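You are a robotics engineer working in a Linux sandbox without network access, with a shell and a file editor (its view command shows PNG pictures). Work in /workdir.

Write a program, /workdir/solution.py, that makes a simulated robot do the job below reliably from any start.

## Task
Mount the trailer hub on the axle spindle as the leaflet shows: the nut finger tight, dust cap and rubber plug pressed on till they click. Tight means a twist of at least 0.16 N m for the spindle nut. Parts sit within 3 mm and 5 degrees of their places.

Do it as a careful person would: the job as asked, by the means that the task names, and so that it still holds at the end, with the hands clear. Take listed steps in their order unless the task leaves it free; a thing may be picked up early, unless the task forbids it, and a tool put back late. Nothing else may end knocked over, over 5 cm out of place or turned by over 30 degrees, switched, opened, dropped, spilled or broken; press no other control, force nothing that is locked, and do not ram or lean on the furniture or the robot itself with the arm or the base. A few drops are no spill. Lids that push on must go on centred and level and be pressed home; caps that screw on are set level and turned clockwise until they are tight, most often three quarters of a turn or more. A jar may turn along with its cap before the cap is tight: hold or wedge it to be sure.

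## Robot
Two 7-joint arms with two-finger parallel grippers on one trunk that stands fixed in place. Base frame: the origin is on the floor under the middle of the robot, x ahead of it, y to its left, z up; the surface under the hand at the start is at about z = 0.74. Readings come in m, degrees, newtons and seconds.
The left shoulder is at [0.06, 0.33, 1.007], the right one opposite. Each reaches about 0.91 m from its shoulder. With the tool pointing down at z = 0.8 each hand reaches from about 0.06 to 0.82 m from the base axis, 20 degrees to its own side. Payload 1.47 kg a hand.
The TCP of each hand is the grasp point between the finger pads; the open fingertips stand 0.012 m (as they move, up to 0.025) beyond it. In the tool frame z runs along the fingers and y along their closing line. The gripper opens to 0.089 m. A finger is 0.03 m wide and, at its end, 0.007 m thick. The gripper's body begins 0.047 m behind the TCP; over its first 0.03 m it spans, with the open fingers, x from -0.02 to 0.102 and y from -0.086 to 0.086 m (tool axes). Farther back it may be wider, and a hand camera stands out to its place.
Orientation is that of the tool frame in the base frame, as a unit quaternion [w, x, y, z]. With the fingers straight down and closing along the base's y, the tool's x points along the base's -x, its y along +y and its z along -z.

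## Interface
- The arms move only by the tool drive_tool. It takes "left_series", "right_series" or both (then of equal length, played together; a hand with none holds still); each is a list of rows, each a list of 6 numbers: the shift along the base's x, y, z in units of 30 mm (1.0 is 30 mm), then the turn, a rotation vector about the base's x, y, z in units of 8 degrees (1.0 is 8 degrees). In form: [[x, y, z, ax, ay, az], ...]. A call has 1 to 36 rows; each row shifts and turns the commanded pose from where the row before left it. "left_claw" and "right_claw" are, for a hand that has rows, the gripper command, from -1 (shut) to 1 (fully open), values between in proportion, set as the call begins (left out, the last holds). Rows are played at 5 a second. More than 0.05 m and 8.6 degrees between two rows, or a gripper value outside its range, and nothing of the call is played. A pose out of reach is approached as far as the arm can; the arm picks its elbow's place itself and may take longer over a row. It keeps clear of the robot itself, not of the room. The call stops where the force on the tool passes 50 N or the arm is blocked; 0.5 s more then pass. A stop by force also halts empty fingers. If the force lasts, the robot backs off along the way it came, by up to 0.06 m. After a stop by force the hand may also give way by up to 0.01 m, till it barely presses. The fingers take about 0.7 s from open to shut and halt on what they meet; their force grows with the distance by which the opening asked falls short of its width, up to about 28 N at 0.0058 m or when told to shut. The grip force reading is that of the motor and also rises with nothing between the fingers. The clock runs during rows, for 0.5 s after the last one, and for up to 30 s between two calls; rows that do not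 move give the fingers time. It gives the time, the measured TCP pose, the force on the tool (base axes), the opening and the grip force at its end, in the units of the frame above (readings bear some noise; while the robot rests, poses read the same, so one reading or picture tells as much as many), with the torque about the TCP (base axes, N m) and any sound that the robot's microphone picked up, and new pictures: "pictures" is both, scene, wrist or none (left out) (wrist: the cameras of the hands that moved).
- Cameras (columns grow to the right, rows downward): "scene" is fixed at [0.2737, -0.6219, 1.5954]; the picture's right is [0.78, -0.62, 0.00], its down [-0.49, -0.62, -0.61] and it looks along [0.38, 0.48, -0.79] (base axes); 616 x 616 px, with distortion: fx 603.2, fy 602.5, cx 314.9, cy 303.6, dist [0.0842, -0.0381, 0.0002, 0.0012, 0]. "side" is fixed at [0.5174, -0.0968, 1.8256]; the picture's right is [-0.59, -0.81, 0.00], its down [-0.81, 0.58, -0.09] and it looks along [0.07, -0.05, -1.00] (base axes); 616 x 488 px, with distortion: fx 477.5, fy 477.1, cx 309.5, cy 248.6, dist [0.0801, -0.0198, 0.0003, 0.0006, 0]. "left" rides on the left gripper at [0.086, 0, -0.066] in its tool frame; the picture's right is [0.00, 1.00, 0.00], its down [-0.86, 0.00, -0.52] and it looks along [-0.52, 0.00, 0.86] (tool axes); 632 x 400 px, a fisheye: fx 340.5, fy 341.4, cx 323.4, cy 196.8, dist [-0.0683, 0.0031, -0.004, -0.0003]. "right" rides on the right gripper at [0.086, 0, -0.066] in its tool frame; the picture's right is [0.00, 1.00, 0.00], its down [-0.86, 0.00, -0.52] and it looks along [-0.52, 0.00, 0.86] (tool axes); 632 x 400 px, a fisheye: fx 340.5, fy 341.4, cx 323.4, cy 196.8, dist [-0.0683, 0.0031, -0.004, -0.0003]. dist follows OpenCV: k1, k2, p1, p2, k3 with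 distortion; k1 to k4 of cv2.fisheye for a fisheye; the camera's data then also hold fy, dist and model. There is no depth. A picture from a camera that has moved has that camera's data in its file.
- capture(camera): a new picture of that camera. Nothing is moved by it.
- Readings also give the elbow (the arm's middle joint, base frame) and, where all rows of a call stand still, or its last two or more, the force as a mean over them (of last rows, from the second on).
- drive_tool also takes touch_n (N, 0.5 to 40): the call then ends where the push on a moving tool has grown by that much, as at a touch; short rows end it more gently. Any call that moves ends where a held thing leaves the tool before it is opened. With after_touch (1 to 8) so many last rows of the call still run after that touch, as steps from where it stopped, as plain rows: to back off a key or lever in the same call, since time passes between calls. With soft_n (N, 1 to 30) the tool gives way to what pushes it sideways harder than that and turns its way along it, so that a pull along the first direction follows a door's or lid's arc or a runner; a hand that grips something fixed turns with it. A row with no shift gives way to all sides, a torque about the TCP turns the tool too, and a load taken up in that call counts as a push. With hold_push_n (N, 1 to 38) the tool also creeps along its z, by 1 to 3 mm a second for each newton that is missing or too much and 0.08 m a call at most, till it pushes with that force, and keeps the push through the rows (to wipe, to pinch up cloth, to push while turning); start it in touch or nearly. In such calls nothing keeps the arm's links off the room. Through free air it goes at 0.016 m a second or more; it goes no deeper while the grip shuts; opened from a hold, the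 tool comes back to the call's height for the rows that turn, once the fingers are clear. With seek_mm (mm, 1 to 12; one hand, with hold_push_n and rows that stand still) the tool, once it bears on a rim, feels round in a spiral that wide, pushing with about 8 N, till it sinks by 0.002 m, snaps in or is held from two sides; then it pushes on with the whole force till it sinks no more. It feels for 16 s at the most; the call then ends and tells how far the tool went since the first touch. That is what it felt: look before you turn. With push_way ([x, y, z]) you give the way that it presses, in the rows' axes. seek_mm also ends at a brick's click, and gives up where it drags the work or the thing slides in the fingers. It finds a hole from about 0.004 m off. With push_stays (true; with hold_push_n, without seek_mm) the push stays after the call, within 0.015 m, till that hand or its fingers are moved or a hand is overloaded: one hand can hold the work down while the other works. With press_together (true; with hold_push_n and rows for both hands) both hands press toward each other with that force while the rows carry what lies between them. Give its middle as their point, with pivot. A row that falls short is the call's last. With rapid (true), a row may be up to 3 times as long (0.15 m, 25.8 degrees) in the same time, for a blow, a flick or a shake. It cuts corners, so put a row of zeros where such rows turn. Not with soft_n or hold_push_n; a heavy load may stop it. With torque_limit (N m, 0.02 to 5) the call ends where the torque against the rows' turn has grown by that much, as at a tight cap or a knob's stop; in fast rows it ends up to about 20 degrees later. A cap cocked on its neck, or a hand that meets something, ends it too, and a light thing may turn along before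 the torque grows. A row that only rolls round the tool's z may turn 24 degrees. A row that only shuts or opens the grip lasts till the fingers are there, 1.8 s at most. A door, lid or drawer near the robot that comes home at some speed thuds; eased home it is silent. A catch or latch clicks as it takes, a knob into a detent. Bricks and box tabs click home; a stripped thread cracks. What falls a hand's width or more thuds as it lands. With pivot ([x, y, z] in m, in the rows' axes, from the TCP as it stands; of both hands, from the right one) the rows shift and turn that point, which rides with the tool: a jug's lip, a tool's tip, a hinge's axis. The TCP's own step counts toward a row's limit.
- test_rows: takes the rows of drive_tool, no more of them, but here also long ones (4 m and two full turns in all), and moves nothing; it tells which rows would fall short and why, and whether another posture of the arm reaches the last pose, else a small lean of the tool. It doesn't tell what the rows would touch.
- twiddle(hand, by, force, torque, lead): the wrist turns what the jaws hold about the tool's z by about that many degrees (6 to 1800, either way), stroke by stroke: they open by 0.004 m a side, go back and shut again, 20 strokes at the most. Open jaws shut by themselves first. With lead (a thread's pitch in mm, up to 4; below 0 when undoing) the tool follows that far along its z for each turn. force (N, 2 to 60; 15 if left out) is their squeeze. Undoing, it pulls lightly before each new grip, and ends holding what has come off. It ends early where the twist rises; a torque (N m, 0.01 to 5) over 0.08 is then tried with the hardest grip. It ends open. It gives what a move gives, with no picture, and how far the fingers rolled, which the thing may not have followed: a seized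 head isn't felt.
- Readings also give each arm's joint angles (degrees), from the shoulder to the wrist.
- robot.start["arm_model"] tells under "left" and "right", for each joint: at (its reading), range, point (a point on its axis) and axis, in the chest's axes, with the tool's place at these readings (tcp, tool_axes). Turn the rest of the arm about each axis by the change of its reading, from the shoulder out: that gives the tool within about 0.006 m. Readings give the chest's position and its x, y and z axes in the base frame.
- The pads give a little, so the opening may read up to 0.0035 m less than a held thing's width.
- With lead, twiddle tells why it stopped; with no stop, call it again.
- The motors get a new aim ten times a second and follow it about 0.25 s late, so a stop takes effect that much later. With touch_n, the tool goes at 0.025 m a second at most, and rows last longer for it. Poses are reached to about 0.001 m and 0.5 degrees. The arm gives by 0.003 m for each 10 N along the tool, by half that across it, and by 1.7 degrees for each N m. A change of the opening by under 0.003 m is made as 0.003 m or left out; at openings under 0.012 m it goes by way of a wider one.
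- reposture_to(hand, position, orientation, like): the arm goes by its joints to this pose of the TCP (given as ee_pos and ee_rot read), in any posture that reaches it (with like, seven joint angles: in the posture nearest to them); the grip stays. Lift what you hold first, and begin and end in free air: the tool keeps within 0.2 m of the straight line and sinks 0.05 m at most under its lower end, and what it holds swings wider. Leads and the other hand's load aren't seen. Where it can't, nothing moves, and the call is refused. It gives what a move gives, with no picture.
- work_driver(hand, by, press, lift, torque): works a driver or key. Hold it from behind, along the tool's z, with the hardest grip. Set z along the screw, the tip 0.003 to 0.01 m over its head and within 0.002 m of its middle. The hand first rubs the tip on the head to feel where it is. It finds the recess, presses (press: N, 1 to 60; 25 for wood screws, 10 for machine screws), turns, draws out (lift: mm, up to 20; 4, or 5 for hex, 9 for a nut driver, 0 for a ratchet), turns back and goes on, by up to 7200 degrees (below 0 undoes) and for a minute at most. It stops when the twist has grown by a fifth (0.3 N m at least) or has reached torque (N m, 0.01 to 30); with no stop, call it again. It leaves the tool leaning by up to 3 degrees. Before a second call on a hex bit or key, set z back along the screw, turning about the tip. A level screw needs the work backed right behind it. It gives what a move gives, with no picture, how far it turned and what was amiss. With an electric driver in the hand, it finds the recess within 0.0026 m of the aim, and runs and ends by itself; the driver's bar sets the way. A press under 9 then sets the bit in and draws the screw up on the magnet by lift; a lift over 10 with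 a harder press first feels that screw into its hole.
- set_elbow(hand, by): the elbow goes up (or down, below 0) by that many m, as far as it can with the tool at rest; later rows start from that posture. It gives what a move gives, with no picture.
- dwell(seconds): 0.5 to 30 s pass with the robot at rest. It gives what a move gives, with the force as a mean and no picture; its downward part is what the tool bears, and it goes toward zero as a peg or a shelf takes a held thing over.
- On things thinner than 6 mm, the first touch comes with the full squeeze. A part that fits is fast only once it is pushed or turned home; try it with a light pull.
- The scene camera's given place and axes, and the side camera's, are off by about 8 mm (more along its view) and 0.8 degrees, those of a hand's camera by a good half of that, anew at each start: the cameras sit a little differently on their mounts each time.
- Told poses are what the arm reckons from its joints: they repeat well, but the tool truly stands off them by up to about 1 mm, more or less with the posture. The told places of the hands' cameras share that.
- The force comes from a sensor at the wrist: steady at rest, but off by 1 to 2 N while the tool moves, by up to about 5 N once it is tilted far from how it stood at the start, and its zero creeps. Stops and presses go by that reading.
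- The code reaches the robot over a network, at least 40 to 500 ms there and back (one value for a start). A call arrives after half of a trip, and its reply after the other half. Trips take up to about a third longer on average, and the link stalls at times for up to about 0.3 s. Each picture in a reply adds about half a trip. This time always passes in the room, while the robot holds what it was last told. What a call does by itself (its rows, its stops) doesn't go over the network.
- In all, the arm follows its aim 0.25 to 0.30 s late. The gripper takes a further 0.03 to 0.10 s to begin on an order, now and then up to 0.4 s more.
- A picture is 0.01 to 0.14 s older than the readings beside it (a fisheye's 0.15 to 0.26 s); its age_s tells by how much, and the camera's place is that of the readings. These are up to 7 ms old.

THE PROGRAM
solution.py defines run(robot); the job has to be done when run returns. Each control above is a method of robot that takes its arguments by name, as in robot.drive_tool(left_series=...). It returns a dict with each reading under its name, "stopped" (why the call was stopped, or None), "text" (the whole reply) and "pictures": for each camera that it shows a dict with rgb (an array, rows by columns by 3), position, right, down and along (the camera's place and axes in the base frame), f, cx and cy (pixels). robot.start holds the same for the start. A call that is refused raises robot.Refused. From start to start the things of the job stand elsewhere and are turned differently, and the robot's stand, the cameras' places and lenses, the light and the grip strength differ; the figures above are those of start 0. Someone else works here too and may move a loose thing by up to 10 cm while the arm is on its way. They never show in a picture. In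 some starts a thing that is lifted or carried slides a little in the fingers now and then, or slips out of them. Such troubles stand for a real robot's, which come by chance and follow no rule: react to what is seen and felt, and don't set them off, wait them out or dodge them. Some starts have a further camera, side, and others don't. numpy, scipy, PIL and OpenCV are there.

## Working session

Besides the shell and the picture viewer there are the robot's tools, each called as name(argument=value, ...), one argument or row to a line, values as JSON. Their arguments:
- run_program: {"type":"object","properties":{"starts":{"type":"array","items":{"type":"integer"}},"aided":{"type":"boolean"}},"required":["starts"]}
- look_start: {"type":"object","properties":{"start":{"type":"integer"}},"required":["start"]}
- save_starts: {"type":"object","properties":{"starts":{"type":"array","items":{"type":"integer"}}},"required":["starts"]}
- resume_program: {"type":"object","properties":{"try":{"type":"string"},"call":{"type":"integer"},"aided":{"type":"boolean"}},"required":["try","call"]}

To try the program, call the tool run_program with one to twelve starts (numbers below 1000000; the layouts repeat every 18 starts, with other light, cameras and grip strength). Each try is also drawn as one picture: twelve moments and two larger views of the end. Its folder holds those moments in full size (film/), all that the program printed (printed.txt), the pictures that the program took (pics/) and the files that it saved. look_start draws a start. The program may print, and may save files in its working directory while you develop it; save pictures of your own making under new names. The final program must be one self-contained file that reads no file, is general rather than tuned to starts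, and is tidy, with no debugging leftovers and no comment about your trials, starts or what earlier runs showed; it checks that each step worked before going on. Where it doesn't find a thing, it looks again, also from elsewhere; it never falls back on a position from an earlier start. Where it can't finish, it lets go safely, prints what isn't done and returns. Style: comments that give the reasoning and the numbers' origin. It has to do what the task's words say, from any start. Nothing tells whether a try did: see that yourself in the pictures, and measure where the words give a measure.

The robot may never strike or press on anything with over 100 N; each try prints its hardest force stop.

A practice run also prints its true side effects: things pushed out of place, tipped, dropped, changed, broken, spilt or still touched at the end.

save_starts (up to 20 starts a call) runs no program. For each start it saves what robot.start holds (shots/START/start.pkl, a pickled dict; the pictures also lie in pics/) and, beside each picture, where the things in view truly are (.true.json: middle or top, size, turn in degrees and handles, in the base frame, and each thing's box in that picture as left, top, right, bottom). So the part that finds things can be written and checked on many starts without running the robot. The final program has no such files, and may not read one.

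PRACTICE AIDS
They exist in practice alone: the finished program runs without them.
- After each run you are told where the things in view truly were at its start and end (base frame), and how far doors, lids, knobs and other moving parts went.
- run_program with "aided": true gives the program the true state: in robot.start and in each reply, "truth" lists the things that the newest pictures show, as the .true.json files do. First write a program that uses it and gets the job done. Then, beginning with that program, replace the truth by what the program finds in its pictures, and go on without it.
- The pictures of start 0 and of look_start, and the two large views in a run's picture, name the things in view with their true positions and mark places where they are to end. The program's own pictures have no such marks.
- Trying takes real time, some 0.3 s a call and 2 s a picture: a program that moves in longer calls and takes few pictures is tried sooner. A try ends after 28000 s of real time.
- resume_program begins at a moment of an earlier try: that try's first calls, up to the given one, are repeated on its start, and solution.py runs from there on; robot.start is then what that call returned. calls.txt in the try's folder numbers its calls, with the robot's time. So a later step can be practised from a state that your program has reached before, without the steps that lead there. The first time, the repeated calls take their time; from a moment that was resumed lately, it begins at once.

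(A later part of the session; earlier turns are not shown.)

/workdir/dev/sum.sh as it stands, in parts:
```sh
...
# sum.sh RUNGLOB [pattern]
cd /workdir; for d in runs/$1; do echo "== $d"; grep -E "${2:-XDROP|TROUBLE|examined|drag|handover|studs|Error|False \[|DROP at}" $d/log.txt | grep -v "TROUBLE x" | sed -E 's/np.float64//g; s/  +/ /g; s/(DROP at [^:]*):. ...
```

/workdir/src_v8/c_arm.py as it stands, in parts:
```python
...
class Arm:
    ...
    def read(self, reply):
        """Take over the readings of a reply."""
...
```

run_program(
  starts=[222,229,230,231,232,233,234,235],
  aided=true,
)

```text
start 222: the program ran to its end; ended at 812 s after 372 calls; force stops 0; side effects: none; picture: runs/049_start222/film.png
truly, at the start (base frame, m): grease seal middle [0.573, -0.379, 0.744], turned -168.0 degrees; large bearing middle [0.462, 0.308, 0.748], turned -103.0 degrees; trailer hub middle [0.452, 0.003, 0.778], turned -109.0 degrees; small bearing middle [0.677, -0.34, 0.747], turned 50.0 degrees; thrust washer middle [0.691, -0.168, 0.762], turned -86.0 degrees; nut retainer middle [0.579, -0.264, 0.745], turned -109.0 degrees; spindle nut middle [0.417, 0.133, 0.747], turned 89.0 degrees; dust cap middle [0.497, -0.469, 0.76], turned -39.0 degrees; grease plug middle [0.577, 0.237, 0.746], turned -179.0 degrees
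truly, at the end (base frame, m): grease seal middle [0.61, -0.03, 0.789], turned -116.0 degrees; large bearing middle [0.61, -0.03, 0.802], turned -135.0 degrees; trailer hub middle [0.609, -0.03, 0.824], turned -87.0 degrees; small bearing middle [0.61, -0.03, 0.855], turned 76.0 degrees; thrust washer middle [0.61, -0.03, 0.864], turned -76.0 degrees; nut retainer middle [0.611, -0.029, 0.878], turned -89.0 degrees; spindle nut middle [0.61, -0.03, 0.874], turned 56.0 degrees; dust cap middle [0.609, -0.03, 0.877], turned 13.0 degrees; grease plug middle [0.609, -0.03, 0.901], turned 161.0 degrees
All parts are mounted.
372 calls; []

start 229: the program ran to its end; ended at 893 s after 377 calls; force stops 0; side effects: none; picture: runs/049_start229/film.png
truly, at the start (base frame, m): grease seal middle [0.345, 0.077, 0.744], turned -35.0 degrees; large bearing middle [0.602, 0.161, 0.748], turned -25.0 degrees; trailer hub middle [0.443, 0.222, 0.778], turned 101.0 degrees; small bearing middle [0.366, -0.405, 0.747], turned -5.0 degrees; thrust washer middle [0.626, -0.165, 0.762], turned -95.0 degrees; nut retainer middle [0.404, -0.219, 0.745], turned 5.0 degrees; spindle nut middle [0.318, 0.164, 0.747], turned -63.0 degrees; dust cap middle [0.356, -0.048, 0.76], turned -67.0 degrees; grease plug middle [0.45, 0.362, 0.746], turned -14.0 degrees
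truly, at the end (base frame, m): grease seal middle [0.51, 0.02, 0.789], turned -22.0 degrees; large bearing middle [0.51, 0.02, 0.802], turned -34.0 degrees; trailer hub middle [0.511, 0.02, 0.824], turned 93.0 degrees; small bearing middle [0.51, 0.02, 0.855], turned 44.0 degrees; thrust washer middle [0.509, 0.02, 0.864], turned -65.0 degrees; nut retainer middle [0.511, 0.019, 0.878], turned 25.0 degrees; spindle nut middle [0.51, 0.02, 0.874], turned -73.0 degrees; dust cap middle [0.511, 0.02, 0.877], turned -47.0 degrees; grease plug middle [0.511, 0.02, 0.901], turned -45.0 degrees
All parts are mounted.
377 calls; []

start 230: the program ran to its end; ended at 828 s after 368 calls; force stops 0; side effects: none; picture: runs/049_start230/film.png
truly, at the start (base frame, m): grease seal middle [0.519, -0.37, 0.744], turned 12.0 degrees; large bearing middle [0.475, 0.187, 0.748], turned -80.0 degrees; trailer hub middle [0.66, 0.102, 0.778], turned 28.0 degrees; small bearing middle [0.519, -0.272, 0.747], turned 59.0 degrees; thrust washer middle [0.519, -0.164, 0.762], turned -80.0 degrees; nut retainer middle [0.615, -0.262, 0.745], turned -153.0 degrees; spindle nut middle [0.48, 0.064, 0.747], turned 114.0 degrees; dust cap middle [0.407, -0.155, 0.76], turned -84.0 degrees; grease plug middle [0.612, 0.27, 0.746], turned -129.0 degrees; washer rest middle [0.519, -0.164, 0.75], turned -80.0 degrees
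truly, at the end (base frame, m): grease seal middle [0.61, -0.03, 0.789], turned 55.0 degrees; large bearing middle [0.61, -0.03, 0.802], turned -96.0 degrees; trailer hub middle [0.61, -0.029, 0.824], turned -4.0 degrees; small bearing middle [0.61, -0.03, 0.855], turned 86.0 degrees; thrust washer middle [0.61, -0.03, 0.864], turned -68.0 degrees; nut retainer middle [0.611, -0.03, 0.878], turned -134.0 degrees; spindle nut middle [0.61, -0.03, 0.874], turned 125.0 degrees; dust cap middle [0.61, -0.029, 0.877], turned -83.0 degrees; grease plug middle [0.61, -0.029, 0.901], turned -149.0 degrees; washer rest middle [0.519, -0.164, 0.75], turned -80.0 degrees
All parts are mounted.
368 calls; []

start 231: the program ran to its end; ended at 801 s after 359 calls; force stops 0; side effects: none; picture: runs/049_start231/film.png
truly, at the start (base frame, m): grease seal middle [0.527, -0.394, 0.744], turned -146.0 degrees; large bearing middle [0.374, 0.433, 0.748], turned 52.0 degrees; trailer hub middle [0.528, 0.479, 0.778], turned -111.0 degrees; small bearing middle [0.374, -0.086, 0.747], turned 128.0 degrees; thrust washer middle [0.57, -0.148, 0.762], turned -89.0 degrees; nut retainer middle [0.428, -0.377, 0.745], turned -120.0 degrees; spindle nut middle [0.4, 0.12, 0.747], turned 168.0 degrees; dust cap middle [0.309, -0.185, 0.76], turned 113.0 degrees; grease plug middle [0.301, 0.143, 0.746], turned -112.0 degrees
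truly, at the end (base frame, m): large bearing middle [0.51, 0.02, 0.802], turned 2.0 degrees; trailer hub middle [0.51, 0.019, 0.824], turned 177.0 degrees; small bearing middle [0.51, 0.02, 0.855], turned 148.0 degrees; thrust washer middle [0.51, 0.02, 0.864], turned -65.0 degrees; nut retainer middle [0.511, 0.02, 0.878], turned -70.0 degrees; spindle nut middle [0.51, 0.02, 0.874], turned -168.0 degrees; dust cap middle [0.51, 0.019, 0.877], turned 123.0 degrees; grease plug middle [0.51, 0.019, 0.901], turned -130.0 degrees
All parts are mounted.
359 calls; []

start 232: the program ran to its end; ended at 901 s after 400 calls; force stops 0; side effects: none; picture: runs/049_start232/film.png
truly, at the start (base frame, m): grease seal middle [0.531, -0.372, 0.744], turned -59.0 degrees; large bearing middle [0.505, 0.132, 0.748], turned -38.0 degrees; trailer hub middle [0.433, -0.121, 0.778], turned 14.0 degrees; small bearing middle [0.461, -0.61, 0.747], turned -49.0 degrees; thrust washer middle [0.714, -0.391, 0.762], turned -77.0 degrees; nut retainer middle [0.651, -0.524, 0.745], turned -99.0 degrees; spindle nut middle [0.596, -0.017, 0.747], turned -158.0 degrees; dust cap middle [0.448, -0.477, 0.76], turned 166.0 degrees; grease plug middle [0.676, -0.047, 0.746], turned 105.0 degrees
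truly, at the end (base frame, m): grease seal middle [0.61, -0.18, 0.789], turned -30.0 degrees; large bearing middle [0.61, -0.18, 0.802], turned -61.0 degrees; trailer hub middle [0.61, -0.18, 0.824], turned -3.0 degrees; thrust washer middle [0.61, -0.179, 0.864], turned -52.0 degrees; nut retainer middle [0.61, -0.179, 0.878], turned 3.0 degrees; spindle nut middle [0.61, -0.18, 0.874], turned 165.0 degrees; dust cap middle [0.61, -0.18, 0.877], turned -154.0 degrees; grease plug middle [0.61, -0.18, 0.901], turned 97.0 degrees
All parts are mounted.
400 calls; ['84 TROUBLE the large bearing is no longer where it was', '257 TROUBLE a part slipped out of the right hand']

start 233: the program ran to its end; ended at 2341 s after 845 calls; force stops 0; side effects: none; picture: runs/049_start233/film.png
truly, at the start (base frame, m): grease seal middle [0.474, -0.237, 0.744], turned 61.0 degrees; large bearing middle [0.588, 0.096, 0.748], turned -29.0 degrees; trailer hub middle [0.504, -0.055, 0.778], turned 24.0 degrees; small bearing middle [0.443, -0.507, 0.747], turned -94.0 degrees; thrust washer middle [0.609, -0.322, 0.762], turned -82.0 degrees; nut retainer middle [0.57, -0.455, 0.745], turned 131.0 degrees; spindle nut middle [0.48, 0.084, 0.747], turned -105.0 degrees; dust cap middle [0.513, -0.657, 0.76], turned -83.0 degrees; grease plug middle [0.645, -0.061, 0.746], turned -164.0 degrees; washer rest middle [0.609, -0.322, 0.75], turned -82.0 degrees
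truly, at the end (base frame, m): grease seal middle [0.61, -0.18, 0.789], turned 49.0 degrees; large bearing middle [0.61, -0.18, 0.802], turned -47.0 degrees; trailer hub middle [0.609, -0.18, 0.824], turned -3.0 degrees; small bearing middle [0.61, -0.18, 0.855], turned -56.0 degrees; thrust washer middle [0.611, -0.181, 0.864], turned -85.0 degrees; nut retainer middle [0.608, -0.174, 0.882], turned 166.0 degrees; spindle nut middle [0.61, -0.18, 0.874], turned 177.0 degrees; dust cap middle [0.513, -0.657, 0.76], turned -83.0 degrees; grease plug middle [0.645, -0.061, 0.746], turned -164.0 degrees; washer rest middle [0.609, -0.322, 0.75], turned -82.0 degrees
Not done, as the nut retainer is not seen on the spindle. Still to be mounted: nut retainer, dust cap, rubber plug
845 calls; ['208 TROUBLE a part slipped out of the right hand', '307 TROUBLE a part slipped out of the right hand', '384 TROUBLE the nut retainer is not seen on the spindle', '497 TROUBLE the nut retainer is not in the hand', '585 TROUBLE the nut retainer is not seen on the spindle', '672 TROUBLE the nut retainer is not seen on the spindle']

start 234: the program ran to its end; ended at 976 s after 458 calls; force stops 0; side effects: none; picture: runs/049_start234/film.png
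truly, at the start (base frame, m): grease seal middle [0.552, -0.434, 0.744], turned -68.0 degrees; large bearing middle [0.412, -0.046, 0.748], turned -76.0 degrees; trailer hub middle [0.699, 0.032, 0.778], turned -153.0 degrees; small bearing middle [0.724, -0.15, 0.747], turned -45.0 degrees; thrust washer middle [0.66, -0.295, 0.762], turned -99.0 degrees; nut retainer middle [0.427, -0.189, 0.745], turned 73.0 degrees; spindle nut middle [0.689, 0.215, 0.747], turned -44.0 degrees; dust cap middle [0.509, -0.186, 0.76], turned 91.0 degrees; grease plug middle [0.538, 0.057, 0.746], turned -69.0 degrees
truly, at the end (base frame, m): grease seal middle [0.61, -0.08, 0.789], turned -16.0 degrees; large bearing middle [0.61, -0.08, 0.802], turned -95.0 degrees; trailer hub middle [0.61, -0.08, 0.824], turned 176.0 degrees; small bearing middle [0.61, -0.08, 0.855], turned -25.0 degrees; thrust washer middle [0.609, -0.08, 0.864], turned -84.0 degrees; nut retainer middle [0.611, -0.08, 0.877], turned 73.0 degrees; spindle nut middle [0.61, -0.08, 0.873], turned 138.0 degrees; dust cap middle [0.61, -0.08, 0.877], turned 111.0 degrees; grease plug middle [0.61, -0.08, 0.901], turned -88.0 degrees
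All parts are mounted.
458 calls; ['72 TROUBLE the grease seal is no longer where it was', '246 TROUBLE a part slipped out of the left hand']

start 235: the program ran to its end; ended at 835 s after 367 calls; force stops 0; side effects: none; picture: runs/049_start235/film.png
truly, at the start (base frame, m): grease seal middle [0.676, -0.284, 0.744], turned -28.0 degrees; large bearing middle [0.437, 0.216, 0.748], turned 11.0 degrees; trailer hub middle [0.628, 0.269, 0.778], turned -168.0 degrees; small bearing middle [0.701, -0.175, 0.747], turned 97.0 degrees; thrust washer middle [0.602, -0.128, 0.762], turned -63.0 degrees; nut retainer middle [0.551, -0.388, 0.745], turned -125.0 degrees; spindle nut middle [0.574, 0.15, 0.747], turned 78.0 degrees; dust cap middle [0.437, -0.245, 0.76], turned 127.0 degrees; grease plug middle [0.436, 0.056, 0.746], turned -142.0 degrees; washer rest middle [0.602, -0.128, 0.75], turned -63.0 degrees
truly, at the end (base frame, m): grease seal middle [0.61, 0.02, 0.789], turned 17.0 degrees; large bearing middle [0.61, 0.02, 0.802], turned 5.0 degrees; trailer hub middle [0.611, 0.019, 0.824], turned -177.0 degrees; small bearing middle [0.61, 0.02, 0.855], turned 116.0 degrees; thrust washer middle [0.609, 0.02, 0.864], turned -58.0 degrees; nut retainer middle [0.609, 0.02, 0.878], turned -84.0 degrees; spindle nut middle [0.61, 0.02, 0.874], turned -59.0 degrees; dust cap middle [0.611, 0.019, 0.877], turned 147.0 degrees; grease plug middle [0.611, 0.019, 0.901], turned -133.0 degrees
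All parts are mounted.
367 calls; []
```

```bash
cd /workdir; sed -E 's/np.float64//g; s/  +/ /g; s/array//g' runs/049_start233/log.txt | awk '$1>=285 && $1<=600' | grep -v -E "stray|silhouette|\] \[\]$" | cut -c1-330 | head -60
```

```text
 286 [tighten<put_on] fingers rolled: 720.0 / strokes: 6
286 twiddle [ -0.76 0.26 134.75] None
 288 [tighten<put_on] fingers rolled: 720.0 / strokes: 6
288 twiddle [ -0.4 0.65 129.75] None
 290 [tighten<put_on] fingers rolled: 659.0 / strokes: 6 / stopped: the twist at the wrist rose to the torque asked for
290 twiddle [ -0.26 1.4 130.35] the twist at the wrist rose to the torque asked for
295 inspect nut [ 0.42 -0.07 0.84] 1.49 0.53 0.21052794 err [-1.7 1.3 -2. ] t0
295 choose nut retainer right [ 571.5 -455.5 764.96 -190. 0. ] True [ 0. 0. 25.61] 0
299 traced [ 571. -456. 739.34] [ 570.88 -456.48 740.04] 0.96 err [ 1.1 1.3 -0.5] t0
305 gripped 36.70 17.00 [-0.32 -0. 26.05]
 306 [play<move] stopped in row 5 (right hand): the held thing left the tool; the commanded pose is now the measured one
307 TROUBLE a part slipped out of the right hand
310 ease left [42.7, -54.3, -41.7, 133.9, -32.7, 91.6, 35.4]
311 eased [-20.7, -35.3, -0.6, 136.6, -0.4, 78.5, 0.3]
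356 pose nut retainer [ 572. -456.92 739.34] [(True, 0.71, ([ 571.18, -456.97, 742.71]), 1, 0.96), (True, 0.71, ([ 571.25, -456.84, 742.79]), 2, 0.95), (True, 0.46, ([ 571.44, -456.92, 742.84]), 2, 0.96)]
356 examined nut retainer True [ 571.18 -456.97 744.84] 0.00 true [ 570. -456. 745.] t0
356 choose nut retainer right [ 571.18 -456.97 764.96 -190. 0. ] True [ 0. 0. 25.61] 0
360 traced [ 569.68 -456.47 739.34] [ 569.83 -457.16 739.68] 0.95 err [ 0. 1.2 -0.2] t0
366 gripped 36.40 16.60 [ 0. 0. 26.26]
371 held nut retainer 36.00 15.20 [-1.42 1.07 0. ] 0.66 err [-1. 1.3 1.1] t0
375 settled [ 0.04 -0.08 151.6 ]
376 lowered [ 0.54 -0.28 139.4 ] [-0.4 -0.5 -0.4]
377 held nut retainer 36.00 14.80 [-0.9 -0.17 -0. ] 0.54 err [-1.9 2.2 1. ] t8
378 lowered [ -0.27 -0.32 137.11] [-0.5 -0.7 -0.3]
384 inspect nut retainer [0.04 0.21 5.05] 18.55 0.81 0.067473084 err [ 1.8 1.2 -1.2] t21
384 pose nut retainer [ 611.3 -181.25 877.64] [(False, 0.26, ([ 614.5 , -180.04, 888.09]), 17, 0.54), (False, 0.46, ([ 612.99, -177.03, 889.68]), 48, 0.32), (False, 0.28, ([ 609.84, -172.23, 894.34]), 35, 0.34)]
384 TROUBLE the nut retainer is not seen on the spindle
468 inspect nut retainer [ 0.21 -0.1 5.37] 18.90 0.82 0.034826994 err [ 2.1 1.1 -1.5] t21
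468 pose nut retainer [ 611.3 -181.25 877.64] [(True, 0.27, ([ 611.28, -181.4 , 879.24]), 20, 0.87), (False, 0.45, ([ 609.89, -169.26, 898.37]), 49, 0.41), (False, 0.25, ([ 614.6 , -180.22, 888.41]), 18, 0.53)]
468 cocked [ -0.02 -0.15 138.1 ] 20.45 0.87
475 gripped 38.20 16.70 [-0.39 0. 26.15]
477 held nut retainer 38.20 16.50 [1.98 0.64 6. ] 0.38 err [4.4 0.2 4.1] t19
481 settled [ 0.24 -0.04 152.31]
482 lowered [ 1.11 0.7 138.51] [ 2.3 0.1 -1.5]
483 held nut retainer 37.40 17.10 [0.91 1.21 7.99] 0.39 err [ 4.7 0.9 12.9] t27
489 inspect nut retainer [-1.59 3.23 4.09] 3.26 0.43 0.24734543 err [-3.4 0.9 -0.2] t29
489 pose nut retainer [ 611.3 -181.25 877.64] [(True, 0.65, ([ 611.92, -178.56, 884.58]), 48, 0.51), (False, 0.69, ([ 608.48, -173.47, 889.76]), 48, 0.46), (False, 0.4, ([ 607.68, -170.68, 893.18]), 36, 0.55)]
496 gripped 33.10 5.90 [ 0.05 0. 26.47]
497 TROUBLE the nut retainer is not in the hand
515 ease left [117.3, 42.3, -150.6, 135.5, 19.5, 83.1, -21.1]
516 eased [-20.5, -35.2, -0.9, 136.2, -0.5, 79.1, 0.1]
585 inspect nut retainer [-1.35 4.22 3.25] 0.95 0.34 -0.3340874 err [-3.4 1.1 -0.4] t39
585 pose nut retainer [ 611.3 -181.25 877.64] [(True, 0.73, ([ 605.99, -177.2 , 883.44]), 48, 0.47), (False, 0.67, ([ 606.73, -167.07, 894.54]), 49, 0.52), (False, 0.38, ([ 608.04, -173.47, 885.23]), 36, 0.62)]
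585 TROUBLE the nut retainer is not seen on the spindle
```

```bash
cd /workdir; python3 - <<'E'
import re,glob,collections
N=collections.Counter(); 
for d in sorted(glob.glob('runs/0[34][0-9]_*')):
    try: L=open(d+'/log.txt').read().split('\n')
    except: continue
    if d<'runs/037': continue
    part=None; seq=[]; 
    for l in L:
        m=re.match(r'\d+ choose (.*?) (left|right) ',l)
        if m: part=m.group(1)
        l=re.sub(r' +',' ',l)
        if re.match(r'\d+ settled',l): seq=[prev,l]; N[part]+=1
        elif seq and re.match(r'\d+ (lowered|held)',l): seq.append(l)
        elif seq and re.match(r'\d+ (inspect|TROUBLE|twiddle)',l):
            if len(seq)>3: print(d[5:],part); print('\n'.join('     '+s[:110] for s in seq+[l]))
            seq=[]
        if re.match(r'\d+ held',l): prev=l
print(N)
E
```

```text
Traceback (most recent call last):
  File "<stdin>", line 12, in <module>
NameError: name 'prev' is not defined
```

```bash
cd /workdir; cat > dev/catches.py <<'E'
import re,glob,collections,sys
N=collections.Counter()
for d in sorted(glob.glob('runs/0*_*')):
    try: L=open(d+'/log.txt').read().split('\n')
    except: continue
    if d<'runs/'+sys.argv[1]: continue
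    part=None; seq=[]; prev=''
    for l in L:
        m=re.match(r'\d+ choose (.*?) (left|right) ',l)
        if m: part=m.group(1)
        l=re.sub(r' +',' ',l)
        if re.match(r'\d+ settled',l): seq=[prev,l]; N[part]+=1
        elif seq and re.match(r'\d+ (lowered|held|caught)',l): seq.append(l)
        elif seq and re.match(r'\d+ (inspect|TROUBLE|twiddle)',l):
            if len(seq)>3: print(d[5:],part); print('\n'.join('     '+s[:110] for s in seq+[l]))
            seq=[]
        if re.match(r'\d+ held',l): prev=l
print(N)
E
python3 dev/catches.py 037
```

```text
037_start203 hub
     142 held hub 54.00 25.30 [-0.46 0.24 -0.01] 0.57 err [-1.7 -0.5 0.4] t1
     146 settled [ -0.55 0.37 152.73]
     147 lowered [-0.67 0.47 50.63] [ 0.2 -0.1 -15.7]
     148 held hub 54.00 25.00 [1.89 0.03 0. ] 0.47 err [ 0.2 -0.2 -0.1] t1
     149 lowered [ 0.54 -2.28 46.14] [ 0.4 -0.5 -13.6]
     155 inspect hub [ 0.76 -1.1 1.22] 0.33 0.70 0.6003178 err [ 0.3 0.2 -1.7] t0
037_start203 nut
     225 held nut 26.80 21.60 [-0.27 -0.2 -0. ] 0.93 err [-0. -0.5 0.7] t0
     229 settled [ 0.15 -0.03 152.62]
     230 lowered [ 0.1 -0.2 147.52] [ 0. 0. -0.5]
     231 held nut 26.80 21.50 [ 0.04 -0.05 -0. ] 1.00 err [-0.3 -1.2 0. ] t0
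     232 lowered [ 0.02 -0.02 135.02] [0.1 0.2 0.3]
     234 twiddle [ -0.02 -0.12 136.54] None
045_start211 hub
     139 held hub 54.00 26.10 [-1.91 -0.51 -0.01] 0.57 err [-1.8 0.6 0.3] t0
     143 settled [ -1.08 -0.05 153.65]
     144 lowered [-0.5 0.32 51.75] [ 0.3 -0.2 -16.1]
     145 held hub 54.00 26.00 [ 0.51 0.69 -0.01] 0.56 err [-1.2 0.4 -0.2] t0
     146 lowered [ 0.53 -0.7 46.15] [ 0.4 -0.2 -14.5]
     152 inspect hub [ 1.45 -0.4 0.58] 0.14 0.82 0.5742466 err [-0.1 -0.3 -1. ] t0
045_start211 washer
     196 held washer 37.40 21.30 [0.4 0.47 0. ] 0.75 err [-0.9 0.4 0.7] t0
     200 settled [ 0.28 -0.31 153.83]
     201 lowered [ 0.08 -0.41 141.33] [ 1. 0.4 -0.9]
     202 held washer 36.60 21.00 [-0.14 0.2 4. ] 0.36 err [-0.4 0.9 4.6] t17
     203 lowered [ 0.05 -0.74 124.23] [0.2 0. 0.3]
     209 inspect washer [ 0.37 -0.26 1.73] 3.21 0.55 0.3348971 err [ 0.7 -0.1 -1.8] t0
045_start212 hub
     163 held hub 54.00 25.80 [ 0.61 -0.35 0.01] 0.55 err [ 1.8 -0. -2.6] t1
     167 settled [ -0.45 -0.15 153.14]
     168 lowered [ -0.55 0.95 110.84] [ -0.1 -0.1 -16.2]
     169 held hub 54.00 25.70 [-0.5 0.71 6.01] 0.59 err [ 1.5 -0.2 -1.3] t1
     170 lowered [-0.56 -1.46 54.13] [ -0.2 -0.5 -11.9]
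     171 held hub 54.00 26.20 [-0.43 -0.44 0.01] 0.57 err [ 1.3 0.1 -1.6] t1
     174 lowered [-3.62 -1.16 49.54] [ 0.7 -1.2 -13. ]
     180 inspect hub [-1.13 -0.92 0.41] 0.05 0.83 0.5730508 err [-0.4 0. -0.9] t0
045_start213 washer
     275 held washer 37.20 17.00 [-0.97 0.64 0. ] 0.70 err [-2.1 1.4 0.4] t1
     279 settled [ 0.11 -0.12 152.63]
     280 lowered [ -0.06 0.09 142.03] [0.5 0.4 0. ]
     281 held washer 36.80 15.50 [-1.39 -0.22 4. ] 0.37 err [-2.5 0.9 5.5] t20
     282 lowered [ -1.26 -0.63 138.03] [ 0.4 0.1 -0.1]
     283 held washer 36.80 14.70 [ 0.01 -0.08 -0. ] 0.42 err [-2.5 0.8 5.5] t20
     286 lowered [ -1.33 -1.39 124.02] [-0.7 -0.3 1.2]
     292 inspect washer [ 0.4 -0.29 0.86] 1.00 0.56 0.2542631 err [ 1.7 1. -1.3] t0
046_start217 nut
     223 held nut 26.80 24.60 [-0.87 0.24 0. ] 0.83 err [-0.8 -0.1 0.7] t0
     227 settled [ 0.17 -0.16 152.06]
     228 lowered [ -0.39 0.05 147.16] [-0.3 0.5 -0.9]
     229 held nut 26.80 24.50 [-0.29 -0.12 -0. ] 0.95 err [-1.5 0.7 0.5] t0
     230 lowered [ -1.14 0.62 134.66] [-0.3 0.7 -0.1]
     232 twiddle [ 0.02 0.51 137.14] None
046_start218 nut
     421 held nut 26.70 16.80 [-1.25 -0.03 -0.01] 0.95 err [-1.7 1. 0.9] t0
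     425 settled [ -0.01 -0.04 152.77]
     426 lowered [ 0.05 0.63 147.88] [-0.8 0.7 0.1]
     427 held nut 26.70 16.40 [ 0.34 0.26 -0. ] 1.00 err [-1.5 0.1 0.7] t0
     428 lowered [ 0.21 0.24 147.98] [-0.6 0.6 0. ]
     429 held nut 26.70 16.60 [ 0.1 0. -0. ] 1.00 err [-1.4 0.1 0.6] t0
     432 lowered [ -0.57 0.43 135.38] [-0.5 0.2 0.3]
     434 twiddle [ 0.57 0.68 137.74] None
046_start219 nut retainer
     353 held nut retainer 36.00 16.60 [-0.32 1.36 0. ] 0.69 err [-0.5 1.6 0.4] t0
     357 settled [ 0.42 -0.22 152.52]
     358 lowered [ 0.12 0.08 140.52] [-0.1 -0.4 0.5]
     359 held nut retainer 36.00 16.60 [ 0.8 0.01 -0. ] 0.64 err [-0.1 1.6 0.7] t0
     360 lowered [ 0.92 0.57 140.22] [-0.1 -0.1 -0.1]
     361 held nut retainer 36.00 16.70 [-0.17 -0.02 -0. ] 0.62 err [-0.1 1.6 1. ] t1
     364 lowered [ -0.4 0.14 132.34] [ 0.2 -0.4 0.3]
     370 inspect nut retainer [0.33 0.45 0.14] 1.31 0.60 0.42028025 err [-1.9 0.3 -0.4] t0
046_start246 nut
     225 held nut 26.80 17.10 [-0.94 -0.57 -0.01] 0.95 err [-2.2 -0.5 0. ] t0
     229 settled [ 0.34 0.74 153.24]
     230 lowered [ -0.31 -0.22 146.84] [-0.2 -0.2 -0.8]
     231 held nut 26.80 16.40 [ 0.24 -0.15 -0. ] 1.00 err [-2. -0.6 0.5] t1
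     232 lowered [ -0.44 0.13 135.04] [-0.1 0.1 -0.3]
     234 twiddle [ 1.16 -0.44 138.04] None
047_start220 nut
     223 held nut 26.90 21.80 [-0.08 -0.34 -0. ] 0.97 err [-0.5 -0.2 0.9] t0
     227 settled [ 0.28 -0.3 151.8 ]
     228 lowered [ -0.18 0.42 146.6 ] [-0.1 0.1 -0.9]
     229 held nut 26.90 22.50 [-0.47 0.56 -0. ] 0.97 err [-0.8 -0.3 1.4] t0
     230 lowered [ -1.21 0.05 134.9 ] [ 0. -0.5 0.4]
     232 twiddle [ 0.38 -0.14 135.84] None
047_start222 washer
     194 held washer 37.10 16.40 [-1.57 0.88 -0.27] 0.65 err [0. 2. 0.7] t1
     198 settled [ 0.42 -0.7 152.77]
     199 lowered [ 0.26 -0.39 143.96] [-0.8 -0.1 -0.4]
     200 held washer 36.80 15.60 [-0.84 0.05 3.91] 0.50 err [-1.1 1.1 5.1] t18
     202 lowered [ -0.55 -0.52 138.46] [-0.4 0.1 -0.3]
     203 held washer 36.80 15.30 [-2.78 0.19 5.61] 0.47 err [-3.6 1.4 10.2] t18
     209 inspect washer [-0.45 3.12 -0.71] 3.91 0.45 0.14902316 err [-1.9 -1.8 20.9] t17
047_start224 nut
     238 held nut 26.70 21.80 [-0.87 -0.26 -0. ] 0.95 err [-1.6 0.2 -0.1] t0
     242 settled [ 0.5 -0.13 152.56]
     243 lowered [ 0.26 -0. 147.46] [-0.2 0.2 -0.6]
     244 held nut 26.70 22.40 [-0.26 -0.24 -0. ] 1.00 err [-1.8 -0.7 -0.3] t0
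     245 lowered [ -0.29 -0.13 135.67] [0.1 0.3 0.6]
     247 twiddle [ 1.57 0.36 135.94] None
047_start225 hub
     141 held hub 54.00 25.40 [ 1.71 -0.16 0. ] 0.54 err [ 1.5 -0.3 -1.7] t0
     145 settled [ 0.32 -0.33 154.48]
     146 lowered [-0.06 -0.59 54.79] [ 0.1 -0.4 -13.7]
     147 held hub 54.00 25.10 [-0.36 0.19 0.01] 0.45 err [ 1.5 0.2 -1.7] t0
     148 lowered [-0.31 -0.18 54.78] [ 0.2 -0.6 -13.6]
     149 held hub 54.00 25.00 [0.01 0.09 0.01] 0.51 err [ 2.4 0.5 -1.7] t0
     152 lowered [ 1.78 0.66 48.55] [ 0. -0.6 -13.8]
     158 inspect hub [1.71 1.3 1.39] 0.38 0.78 0.5824596 err [ 0.1 0.1 -1.3] t0
049_start222 washer
     194 held washer 37.10 16.70 [-0.28 0.85 -0.05] 0.58 err [0.5 1.6 0.6] t1
     198 settled [ 0.38 -0.01 152.1 ]
     199 lowered [ -0.02 -0.11 141.9 ] [-0.8 0.2 0.9]
     200 held washer 36.80 15.90 [-1.33 -0.1 -0.25] 0.39 err [-0.7 1.3 1.3] t18
     201 lowered [ -1.24 -0.69 141.9 ] [-0.8 0.2 0.6]
     202 held washer 36.80 15.50 [-2.56 0.15 -0.47] 0.54 err [-3.2 1.4 0.8] t18
     205 lowered [ -3.89 -2.24 129.1 ] [-1.1 0.1 0.3]
     211 inspect washer [-0.43 -0.07 1.09] 1.12 0.60 0.32963026 err [ 0.2 -1.1 -1.8] t0
049_start222 nut
     227 held nut 27.30 16.90 [ 0.09 0.96 -0.01] 0.88 err [0.4 1.5 0.4] t1
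     231 settled [ 0.31 0.08 151.52]
     232 lowered [ 0.31 -0.12 147.52] [-2. -0.2 -0.5]
     233 held nut 27.30 16.90 [-0.08 0.01 -0. ] 0.97 err [0.3 1.1 0.7] t1
     234 lowered [ 0.15 -0.16 147.52] [-1.8 -0.2 -0.8]
     235 held nut 27.30 17.00 [ 0.06 0.05 -0. ] 0.97 err [0.2 1.1 0.7] t1
     238 lowered [ -1. -0.6 134.73] [-1.3 0. -0.4]
     240 twiddle [ -1.51 0.07 136.15] None
049_start229 washer
     194 held washer 37.20 22.00 [-1.01 -0.39 -0. ] 0.68 err [-2.3 -0.5 1.2] t0
     198 settled [ -0.36 0.85 151.71]
     199 lowered [ -0.49 0.34 144.62] [-0.6 -1.8 0.6]
     200 held washer 36.90 20.90 [-0.65 -0.04 4. ] 0.42 err [-3.9 -0.2 5.5] t15
     202 lowered [ -1.38 -0.53 139.71] [-0.1 -0.9 0.6]
     203 held washer 36.90 20.90 [-0.44 0.01 -0. ] 0.39 err [-3.5 -0.2 5.4] t17
     206 lowered [ -2.3 -1.19 123.69] [ 0.1 -0.4 1. ]
     212 inspect washer [-0.28 0.02 1.64] 2.12 0.57 0.29341218 err [-0.1 0.5 -2.5] t0
049_start229 nut
     229 held nut 26.80 27.00 [-0.39 -0.15 -0. ] 0.92 err [-0.2 -0.5 1.3] t0
     233 settled [ 0.44 0.15 153.71]
     234 lowered [ -0.33 0.11 147.21] [ 0. 0.4 -0.8]
     235 held nut 26.80 27.30 [ 0.24 -0.19 -0. ] 1.00 err [-0.8 -0.1 1.4] t0
     236 lowered [ -0.46 0.49 135.02] [-0.7 0.8 -0.5]
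     238 twiddle [ -0.71 0.1 137.34] None
049_start229 nut retainer
     265 held nut retainer 36.00 16.80 [-0.32 -0.17 -0. ] 0.69 err [-2.6 -0.5 0.1] t0
     269 settled [ 0.06 -0.13 152.21]
     270 lowered [ 0.31 0.15 140.31] [-0.1 -0.5 0.5]
     271 held nut retainer 36.00 16.50 [-0.47 0.02 -0. ] 0.66 err [-2.6 -0.3 0.8] t0
     272 lowered [ 0.16 0.04 140.12] [-0.1 -0.3 -0.1]
     273 held nut retainer 36.00 16.80 [-0.19 -0.06 -0. ] 0.60 err [-2.5 -0.4 1. ] t1
     276 lowered [ -0.29 -1.75 131.09] [-0.4 -0.3 0.6]
     282 inspect nut retainer [ 1.24 -0.81 -0.05] 0.77 0.72 0.39419425 err [-0.5 0.7 -0.3] t0
049_start230 hub
     141 held hub 54.00 25.20 [ 2.01 -0.25 0.01] 0.56 err [ 2.9 -0.1 -1.8] t0
     145 settled [ -0.51 0.5 153.12]
     146 lowered [-0.38 -0.45 54.74] [ -0.6 0. -12.1]
     147 held hub 54.00 25.50 [-0.27 0.18 0.01] 0.50 err [ 2.5 0.2 -1.9] t1
     148 lowered [-0.89 -0.14 51.14] [ 1.8 -1.7 -17.2]
     149 held hub 54.00 25.50 [-0.05 -0.4 0.01] 0.55 err [ 2.3 0.1 -1.2] t1
     152 lowered [-1.6 -1.48 49.73] [ 1.9 -0.5 -13.8]
     158 inspect hub [-1.62 0.08 0.55] 0.17 0.79 0.61354727 err [ 0. 0.3 -0.7] t0
049_start233 washer
     176 held washer 37.10 16.80 [-0.51 1.3 -0.01] 0.72 err [-1.1 1.9 0.8] t1
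     180 settled [ -0.03 0.1 151.1 ]
     181 lowered [ 0.03 -0.4 143.7 ] [-1.2 -1.2 -0.8]
     182 held washer 36.70 15.50 [-1.46 -0.23 4. ] 0.38 err [-2.1 2.4 4.6] t17
     184 lowered [ -2.22 -0.86 138.11] [-0.5 -0.9 -0.5]
     185 held washer 36.70 15.10 [ 1.13 -0.31 0.01] 0.36 err [-1.4 1.1 5.2] t23
     188 lowered [ -1.93 -1.54 124.4 ] [-0.6 -0.2 0. ]
     194 inspect washer [ 0.3 -0.23 1.13] 2.94 0.61 0.27985233 err [ 0.6 -0.4 -2.8] t0
049_start233 nut
     273 held nut 26.60 22.60 [-0.95 0.74 -0. ] 0.87 err [-1.1 2.4 0.6] t1
     277 settled [ -0.08 -0.34 151.2 ]
     278 lowered [ 0.76 0.05 147.6 ] [-0.3 -0.6 -0.5]
     279 held nut 26.60 21.40 [ 0.47 -0.08 0. ] 0.97 err [-0.2 2. 0.8] t1
     280 lowered [ 0.93 0.5 147.5 ] [-0.1 -0.4 -0.5]
     281 held nut 26.60 21.70 [-0.21 0.06 -0. ] 0.97 err [-0.6 1.8 0.9] t1
     284 lowered [ -1.36 -0.68 133.9 ] [-0.5 -0.4 0. ]
     286 twiddle [ -0.76 0.26 134.75] None
049_start233 nut retainer
     371 held nut retainer 36.00 15.20 [-1.42 1.07 0. ] 0.66 err [-1. 1.3 1.1] t0
     375 settled [ 0.04 -0.08 151.6 ]
     376 lowered [ 0.54 -0.28 139.4 ] [-0.4 -0.5 -0.4]
     377 held nut retainer 36.00 14.80 [-0.9 -0.17 -0. ] 0.54 err [-1.9 2.2 1. ] t8
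     378 lowered [ -0.27 -0.32 137.11] [-0.5 -0.7 -0.3]
     384 inspect nut retainer [0.04 0.21 5.05] 18.55 0.81 0.067473084 err [ 1.8 1.2 -1.2] t21
049_start233 nut retainer
     477 held nut retainer 38.20 16.50 [1.98 0.64 6. ] 0.38 err [4.4 0.2 4.1] t19
     481 settled [ 0.24 -0.04 152.31]
     482 lowered [ 1.11 0.7 138.51] [ 2.3 0.1 -1.5]
     483 held nut retainer 37.40 17.10 [0.91 1.21 7.99] 0.39 err [ 4.7 0.9 12.9] t27
     489 inspect nut retainer [-1.59 3.23 4.09] 3.26 0.43 0.24734543 err [-3.4 0.9 -0.2] t29
049_start234 washer
     214 held washer 37.10 16.30 [-1.7 0.9 0. ] 0.72 err [0.4 1.5 0.6] t0
     218 settled [ 0.1 0.19 152.92]
     219 lowered [ -0.3 -0.11 142.22] [0.5 0.1 0. ]
     220 held washer 36.70 15.60 [-1.49 0.31 4. ] 0.35 err [-1. 1.3 4.6] t18
     221 lowered [ -1.59 -0.92 138.12] [ 0.4 0.1 -0.1]
     222 held washer 36.70 15.70 [-0.05 -0.1 -0. ] 0.28 err [-1.1 1.2 4.7] t18
     225 lowered [ -1.86 -0.72 123.75] [ 0.3 -0.2 0.1]
     231 inspect washer [-0.41 -0.29 2.12] 1.21 0.54 0.31428453 err [-1.6 1.1 -2.3] t0
049_start235 hub
     141 held hub 54.00 26.40 [-1.43 -0.02 -0.01] 0.59 err [-0.5 0.4 -0.6] t0
     145 settled [ 0.03 0.14 154.81]
     146 lowered [ 0.23 0.74 51.11] [ 0.3 0.4 -16.3]
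     147 held hub 54.00 26.30 [ 1.23 0.1 -0. ] 0.50 err [0.1 0.3 0.3] t2
     148 lowered [ 1.64 -0.86 47.32] [ 0. -0.3 -12.8]
     154 inspect hub [ 1.04 -0.55 0.4 ] 0.05 0.82 0.57237715 err [ 0.4 0.1 -0.9] t0
Counter({'grease seal': 39, 'large bearing': 39, 'hub': 39, 'small bearing': 39, 'washer': 37, 'nut retainer': 36, 'nut': 35, 'dust cap': 34, 'rubber plug': 34})
```

save_starts(
  starts=[233,229],
)

```text
shots/233: start.pkl, pics/000_scene.true.json, pics/000_right.true.json, pics/000_left.true.json, pics/000_side.true.json
shots/229: start.pkl, pics/000_scene.true.json, pics/000_right.true.json, pics/000_left.true.json, pics/000_side.true.json
```

```bash
cd /workdir; cat dev/cam.py; python3 - <<'E'
import re,glob,collections
Z=collections.defaultdict(list)
for d in sorted(glob.glob('runs/0*_*')):
    if d<'runs/037': continue
    try: L=open(d+'/log.txt').read().split('\n')
    except: continue
    part=None; last=None; prev=''
    for l in L:
        l=re.sub(r' +',' ',l)
        m=re.match(r'\d+ choose (.*?) (left|right) ',l)
        if m: part=m.group(1)
        m=re.match(r'\d+ lowered \[(.*?)\]',l)
        if m: last=float(m.group(1).split()[2])
        if re.match(r'\d+ (inspect|twiddle)',l) and last: Z[part].append(round(last,1)); last=None
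        if 'gripped' in l and ('inspect' in prev or 'cocked' in prev or ' pose ' in prev): print(d,prev[:120])
        if not l.startswith(' '): prev=l
for p in Z: print(p,sorted(Z[p]))
E
```

```text
import numpy as np, cv2, json, pickle, glob
def load(path):
    c=json.load(open(path.replace('.png','.json')))
    c={k:(np.array(v) if isinstance(v,list) else v) for k,v in c.items()}
    c['rgb']=cv2.imread(path)[:,:,::-1].copy()
    return c
def axes(c):
    R=np.array([c['right'],c['down'],c['along']],float)
    u,_,vt=np.linalg.svd(R); return u@vt
def project(c,P):
    P=np.asarray(P,float); q=(P-c['position'])@axes(c).T
    d=c['dist']
    if c['model']=='fisheye':
        r=np.hypot(q[...,0],q[...,1])+1e-12; t=np.arctan2(r,q[...,2]); t2=t*t
        s=t*(1+t2*(d[0]+t2*(d[1]+t2*(d[2]+t2*d[3]))))/r
        x,y=q[...,0]*s,q[...,1]*s
    else:
        a,b=q[...,0]/q[...,2],q[...,1]/q[...,2]; r2=a*a+b*b
        k=1+r2*(d[0]+r2*(d[1]+r2*d[4]))
        x=a*k+2*d[2]*a*b+d[3]*(r2+2*a*a); y=b*k+d[2]*(r2+2*b*b)+2*d[3]*a*b
    return np.stack([c['cx']+c['f']*x,c['cy']+c['fy']*y],-1)
def ray(c,uv):
    K=np.array([[c['f'],0,c['cx']],[0,c['fy'],c['cy']],[0,0,1.]])
    p=np.asarray(uv,float).reshape(-1,1,2)
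    n=(cv2.fisheye.undistortPoints(p,K,np.array(c['dist'],float)) if c['model']=='fisheye' else cv2.undistortPoints(p,K,np.array(c['dist'],float))).reshape(-1,2)
    v=np.c_[n,np.ones(len(n))]@axes(c); v/=np.linalg.norm(v,axis=1)[:,None]
    return v.reshape(np.shape(uv)[:-1]+(3,))
def onplane(c,uv,z):
    v=ray(c,uv); return c['position']+v*((z-c['position'][2])/v[...,2])[...,None]
def tri(obs):
    A=np.zeros((3,3));b=np.zeros(3)
    for c,uv in obs:
        v=ray(c,uv); M=np.eye(3)-np.outer(v,v); A+=M; b+=M@c['position']
    return np.linalg.solve(A,b)
def start(s): return pickle.load(open(f'/workdir/shots/{s}/start.pkl','rb'))
def truth(s):
    th={}
    for f in glob.glob(f'/workdir/shots/{s}/pics/*.true.json'):
        for t in json.load(open(f))['things']: th[t['name']]=t
    return th
runs/044_start137 426 inspect washer [-3.25 -5.02 7.26] 2.41 0.52 0.20931846 err [ 40.3 -3.1 -121.5] t180
runs/044_start137 523 inspect washer [-3.07 -5.22 7.75] 0.67 0.54 0.1788892 err [ -40.4 3.7 -121.9] t180
runs/044_start137 797 inspect washer [-2.9 -4.86 7.37] 2.57 0.57 0.20543785 err [ 40.8 -4.1 -121.5] t180
runs/049_start233 468 cocked [ -0.02 -0.15 138.1 ] 20.45 0.87
runs/049_start233 489 pose nut retainer [ 611.3 -181.25 877.64] [(True, 0.65, array([ 611.92, -178.56, 884.58]), 48, 0.51), (False, 0.69, 
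grease seal [77.6, 78.2, 78.3, 78.8, 78.8, 79.4, 79.4, 79.5, 79.8, 79.9, 79.9, 80.0, 80.0, 80.0, 80.0, 80.0, 80.1, 80.1, 80.3, 80.3, 80.5, 80.5, 80.5, 80.5, 80.5, 80.6, 80.7, 80.8, 80.9, 80.9, 80.9, 80.9, 81.1, 81.3, 81.3, 81.3, 81.4, 81.6, 81.9]
large bearing [74.3, 74.7, 74.8, 74.9, 75.9, 76.7, 77.7, 77.8, 78.8, 79.4, 79.6, 79.7, 79.7, 79.8, 79.9, 80.1, 80.3, 80.3, 80.4, 80.4, 80.5, 80.6, 80.6, 80.7, 80.7, 80.8, 80.8, 80.9, 80.9, 81.0, 81.0, 81.2, 81.2, 81.2, 81.2, 81.2, 81.2, 81.5, 82.5]
hub [45.0, 45.5, 45.5, 45.7, 45.8, 45.8, 45.8, 45.9, 45.9, 45.9, 46.0, 46.0, 46.0, 46.1, 46.1, 46.2, 46.2, 46.3, 46.3, 46.3, 46.4, 46.5, 46.5, 46.7, 46.7, 46.8, 46.9, 47.0, 47.0, 47.1, 47.1, 47.2, 47.3, 47.4, 47.7, 48.5, 49.0, 49.5, 49.7]
small bearing [117.6, 117.9, 117.9, 118.0, 118.1, 118.2, 118.2, 118.2, 118.3, 118.4, 118.5, 118.5, 118.5, 118.6, 118.6, 118.7, 118.7, 118.8, 118.8, 118.8, 118.8, 118.8, 118.9, 118.9, 119.0, 119.0, 119.0, 119.0, 119.0, 119.0, 119.0, 119.1, 119.2, 119.2, 119.4, 119.5, 119.6, 120.0, 120.1]
washer [123.2, 123.4, 123.7, 123.8, 123.8, 124.0, 124.2, 124.4, 126.8, 127.0, 127.2, 127.3, 127.3, 127.6, 127.7, 127.7, 127.8, 127.9, 128.0, 128.0, 128.3, 128.3, 128.3, 128.4, 128.4, 128.5, 128.5, 128.6, 128.6, 128.6, 128.7, 128.8, 129.1, 129.2, 129.2, 129.2, 138.5]
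nut [133.9, 134.7, 134.7, 134.9, 135.0, 135.0, 135.0, 135.1, 135.1, 135.1, 135.2, 135.2, 135.2, 135.3, 135.3, 135.3, 135.4, 135.4, 135.4, 135.5, 135.5, 135.5, 135.5, 135.6, 135.6, 135.6, 135.7, 135.7, 135.7, 135.7, 135.8, 135.9, 136.0, 136.4, 137.3]
nut retainer [131.1, 131.1, 131.4, 131.7, 131.8, 131.8, 131.8, 131.9, 131.9, 132.0, 132.0, 132.1, 132.1, 132.1, 132.2, 132.2, 132.2, 132.3, 132.3, 132.4, 132.4, 132.4, 132.4, 132.4, 132.5, 132.6, 132.7, 132.7, 132.7, 132.8, 132.8, 132.8, 132.9, 133.3, 137.1, 138.5]
dust cap [116.5, 116.5, 116.7, 116.7, 116.8, 116.8, 116.9, 116.9, 116.9, 116.9, 116.9, 117.0, 117.0, 117.1, 117.1, 117.2, 117.2, 117.2, 117.2, 117.3, 117.3, 117.4, 117.4, 117.5, 117.6, 117.6, 117.6, 117.6, 117.7, 117.8, 117.9, 117.9, 118.1, 118.5]
rubber plug [154.5, 154.8, 154.9, 154.9, 154.9, 155.0, 155.1, 155.1, 155.2, 155.2, 155.2, 155.2, 155.2, 155.2, 155.3, 155.3, 155.3, 155.4, 155.4, 155.4, 155.5, 155.6, 155.6, 155.6, 155.6, 155.6, 155.7, 155.7, 155.7, 155.9, 156.1, 156.3, 156.5, 157.0]
```

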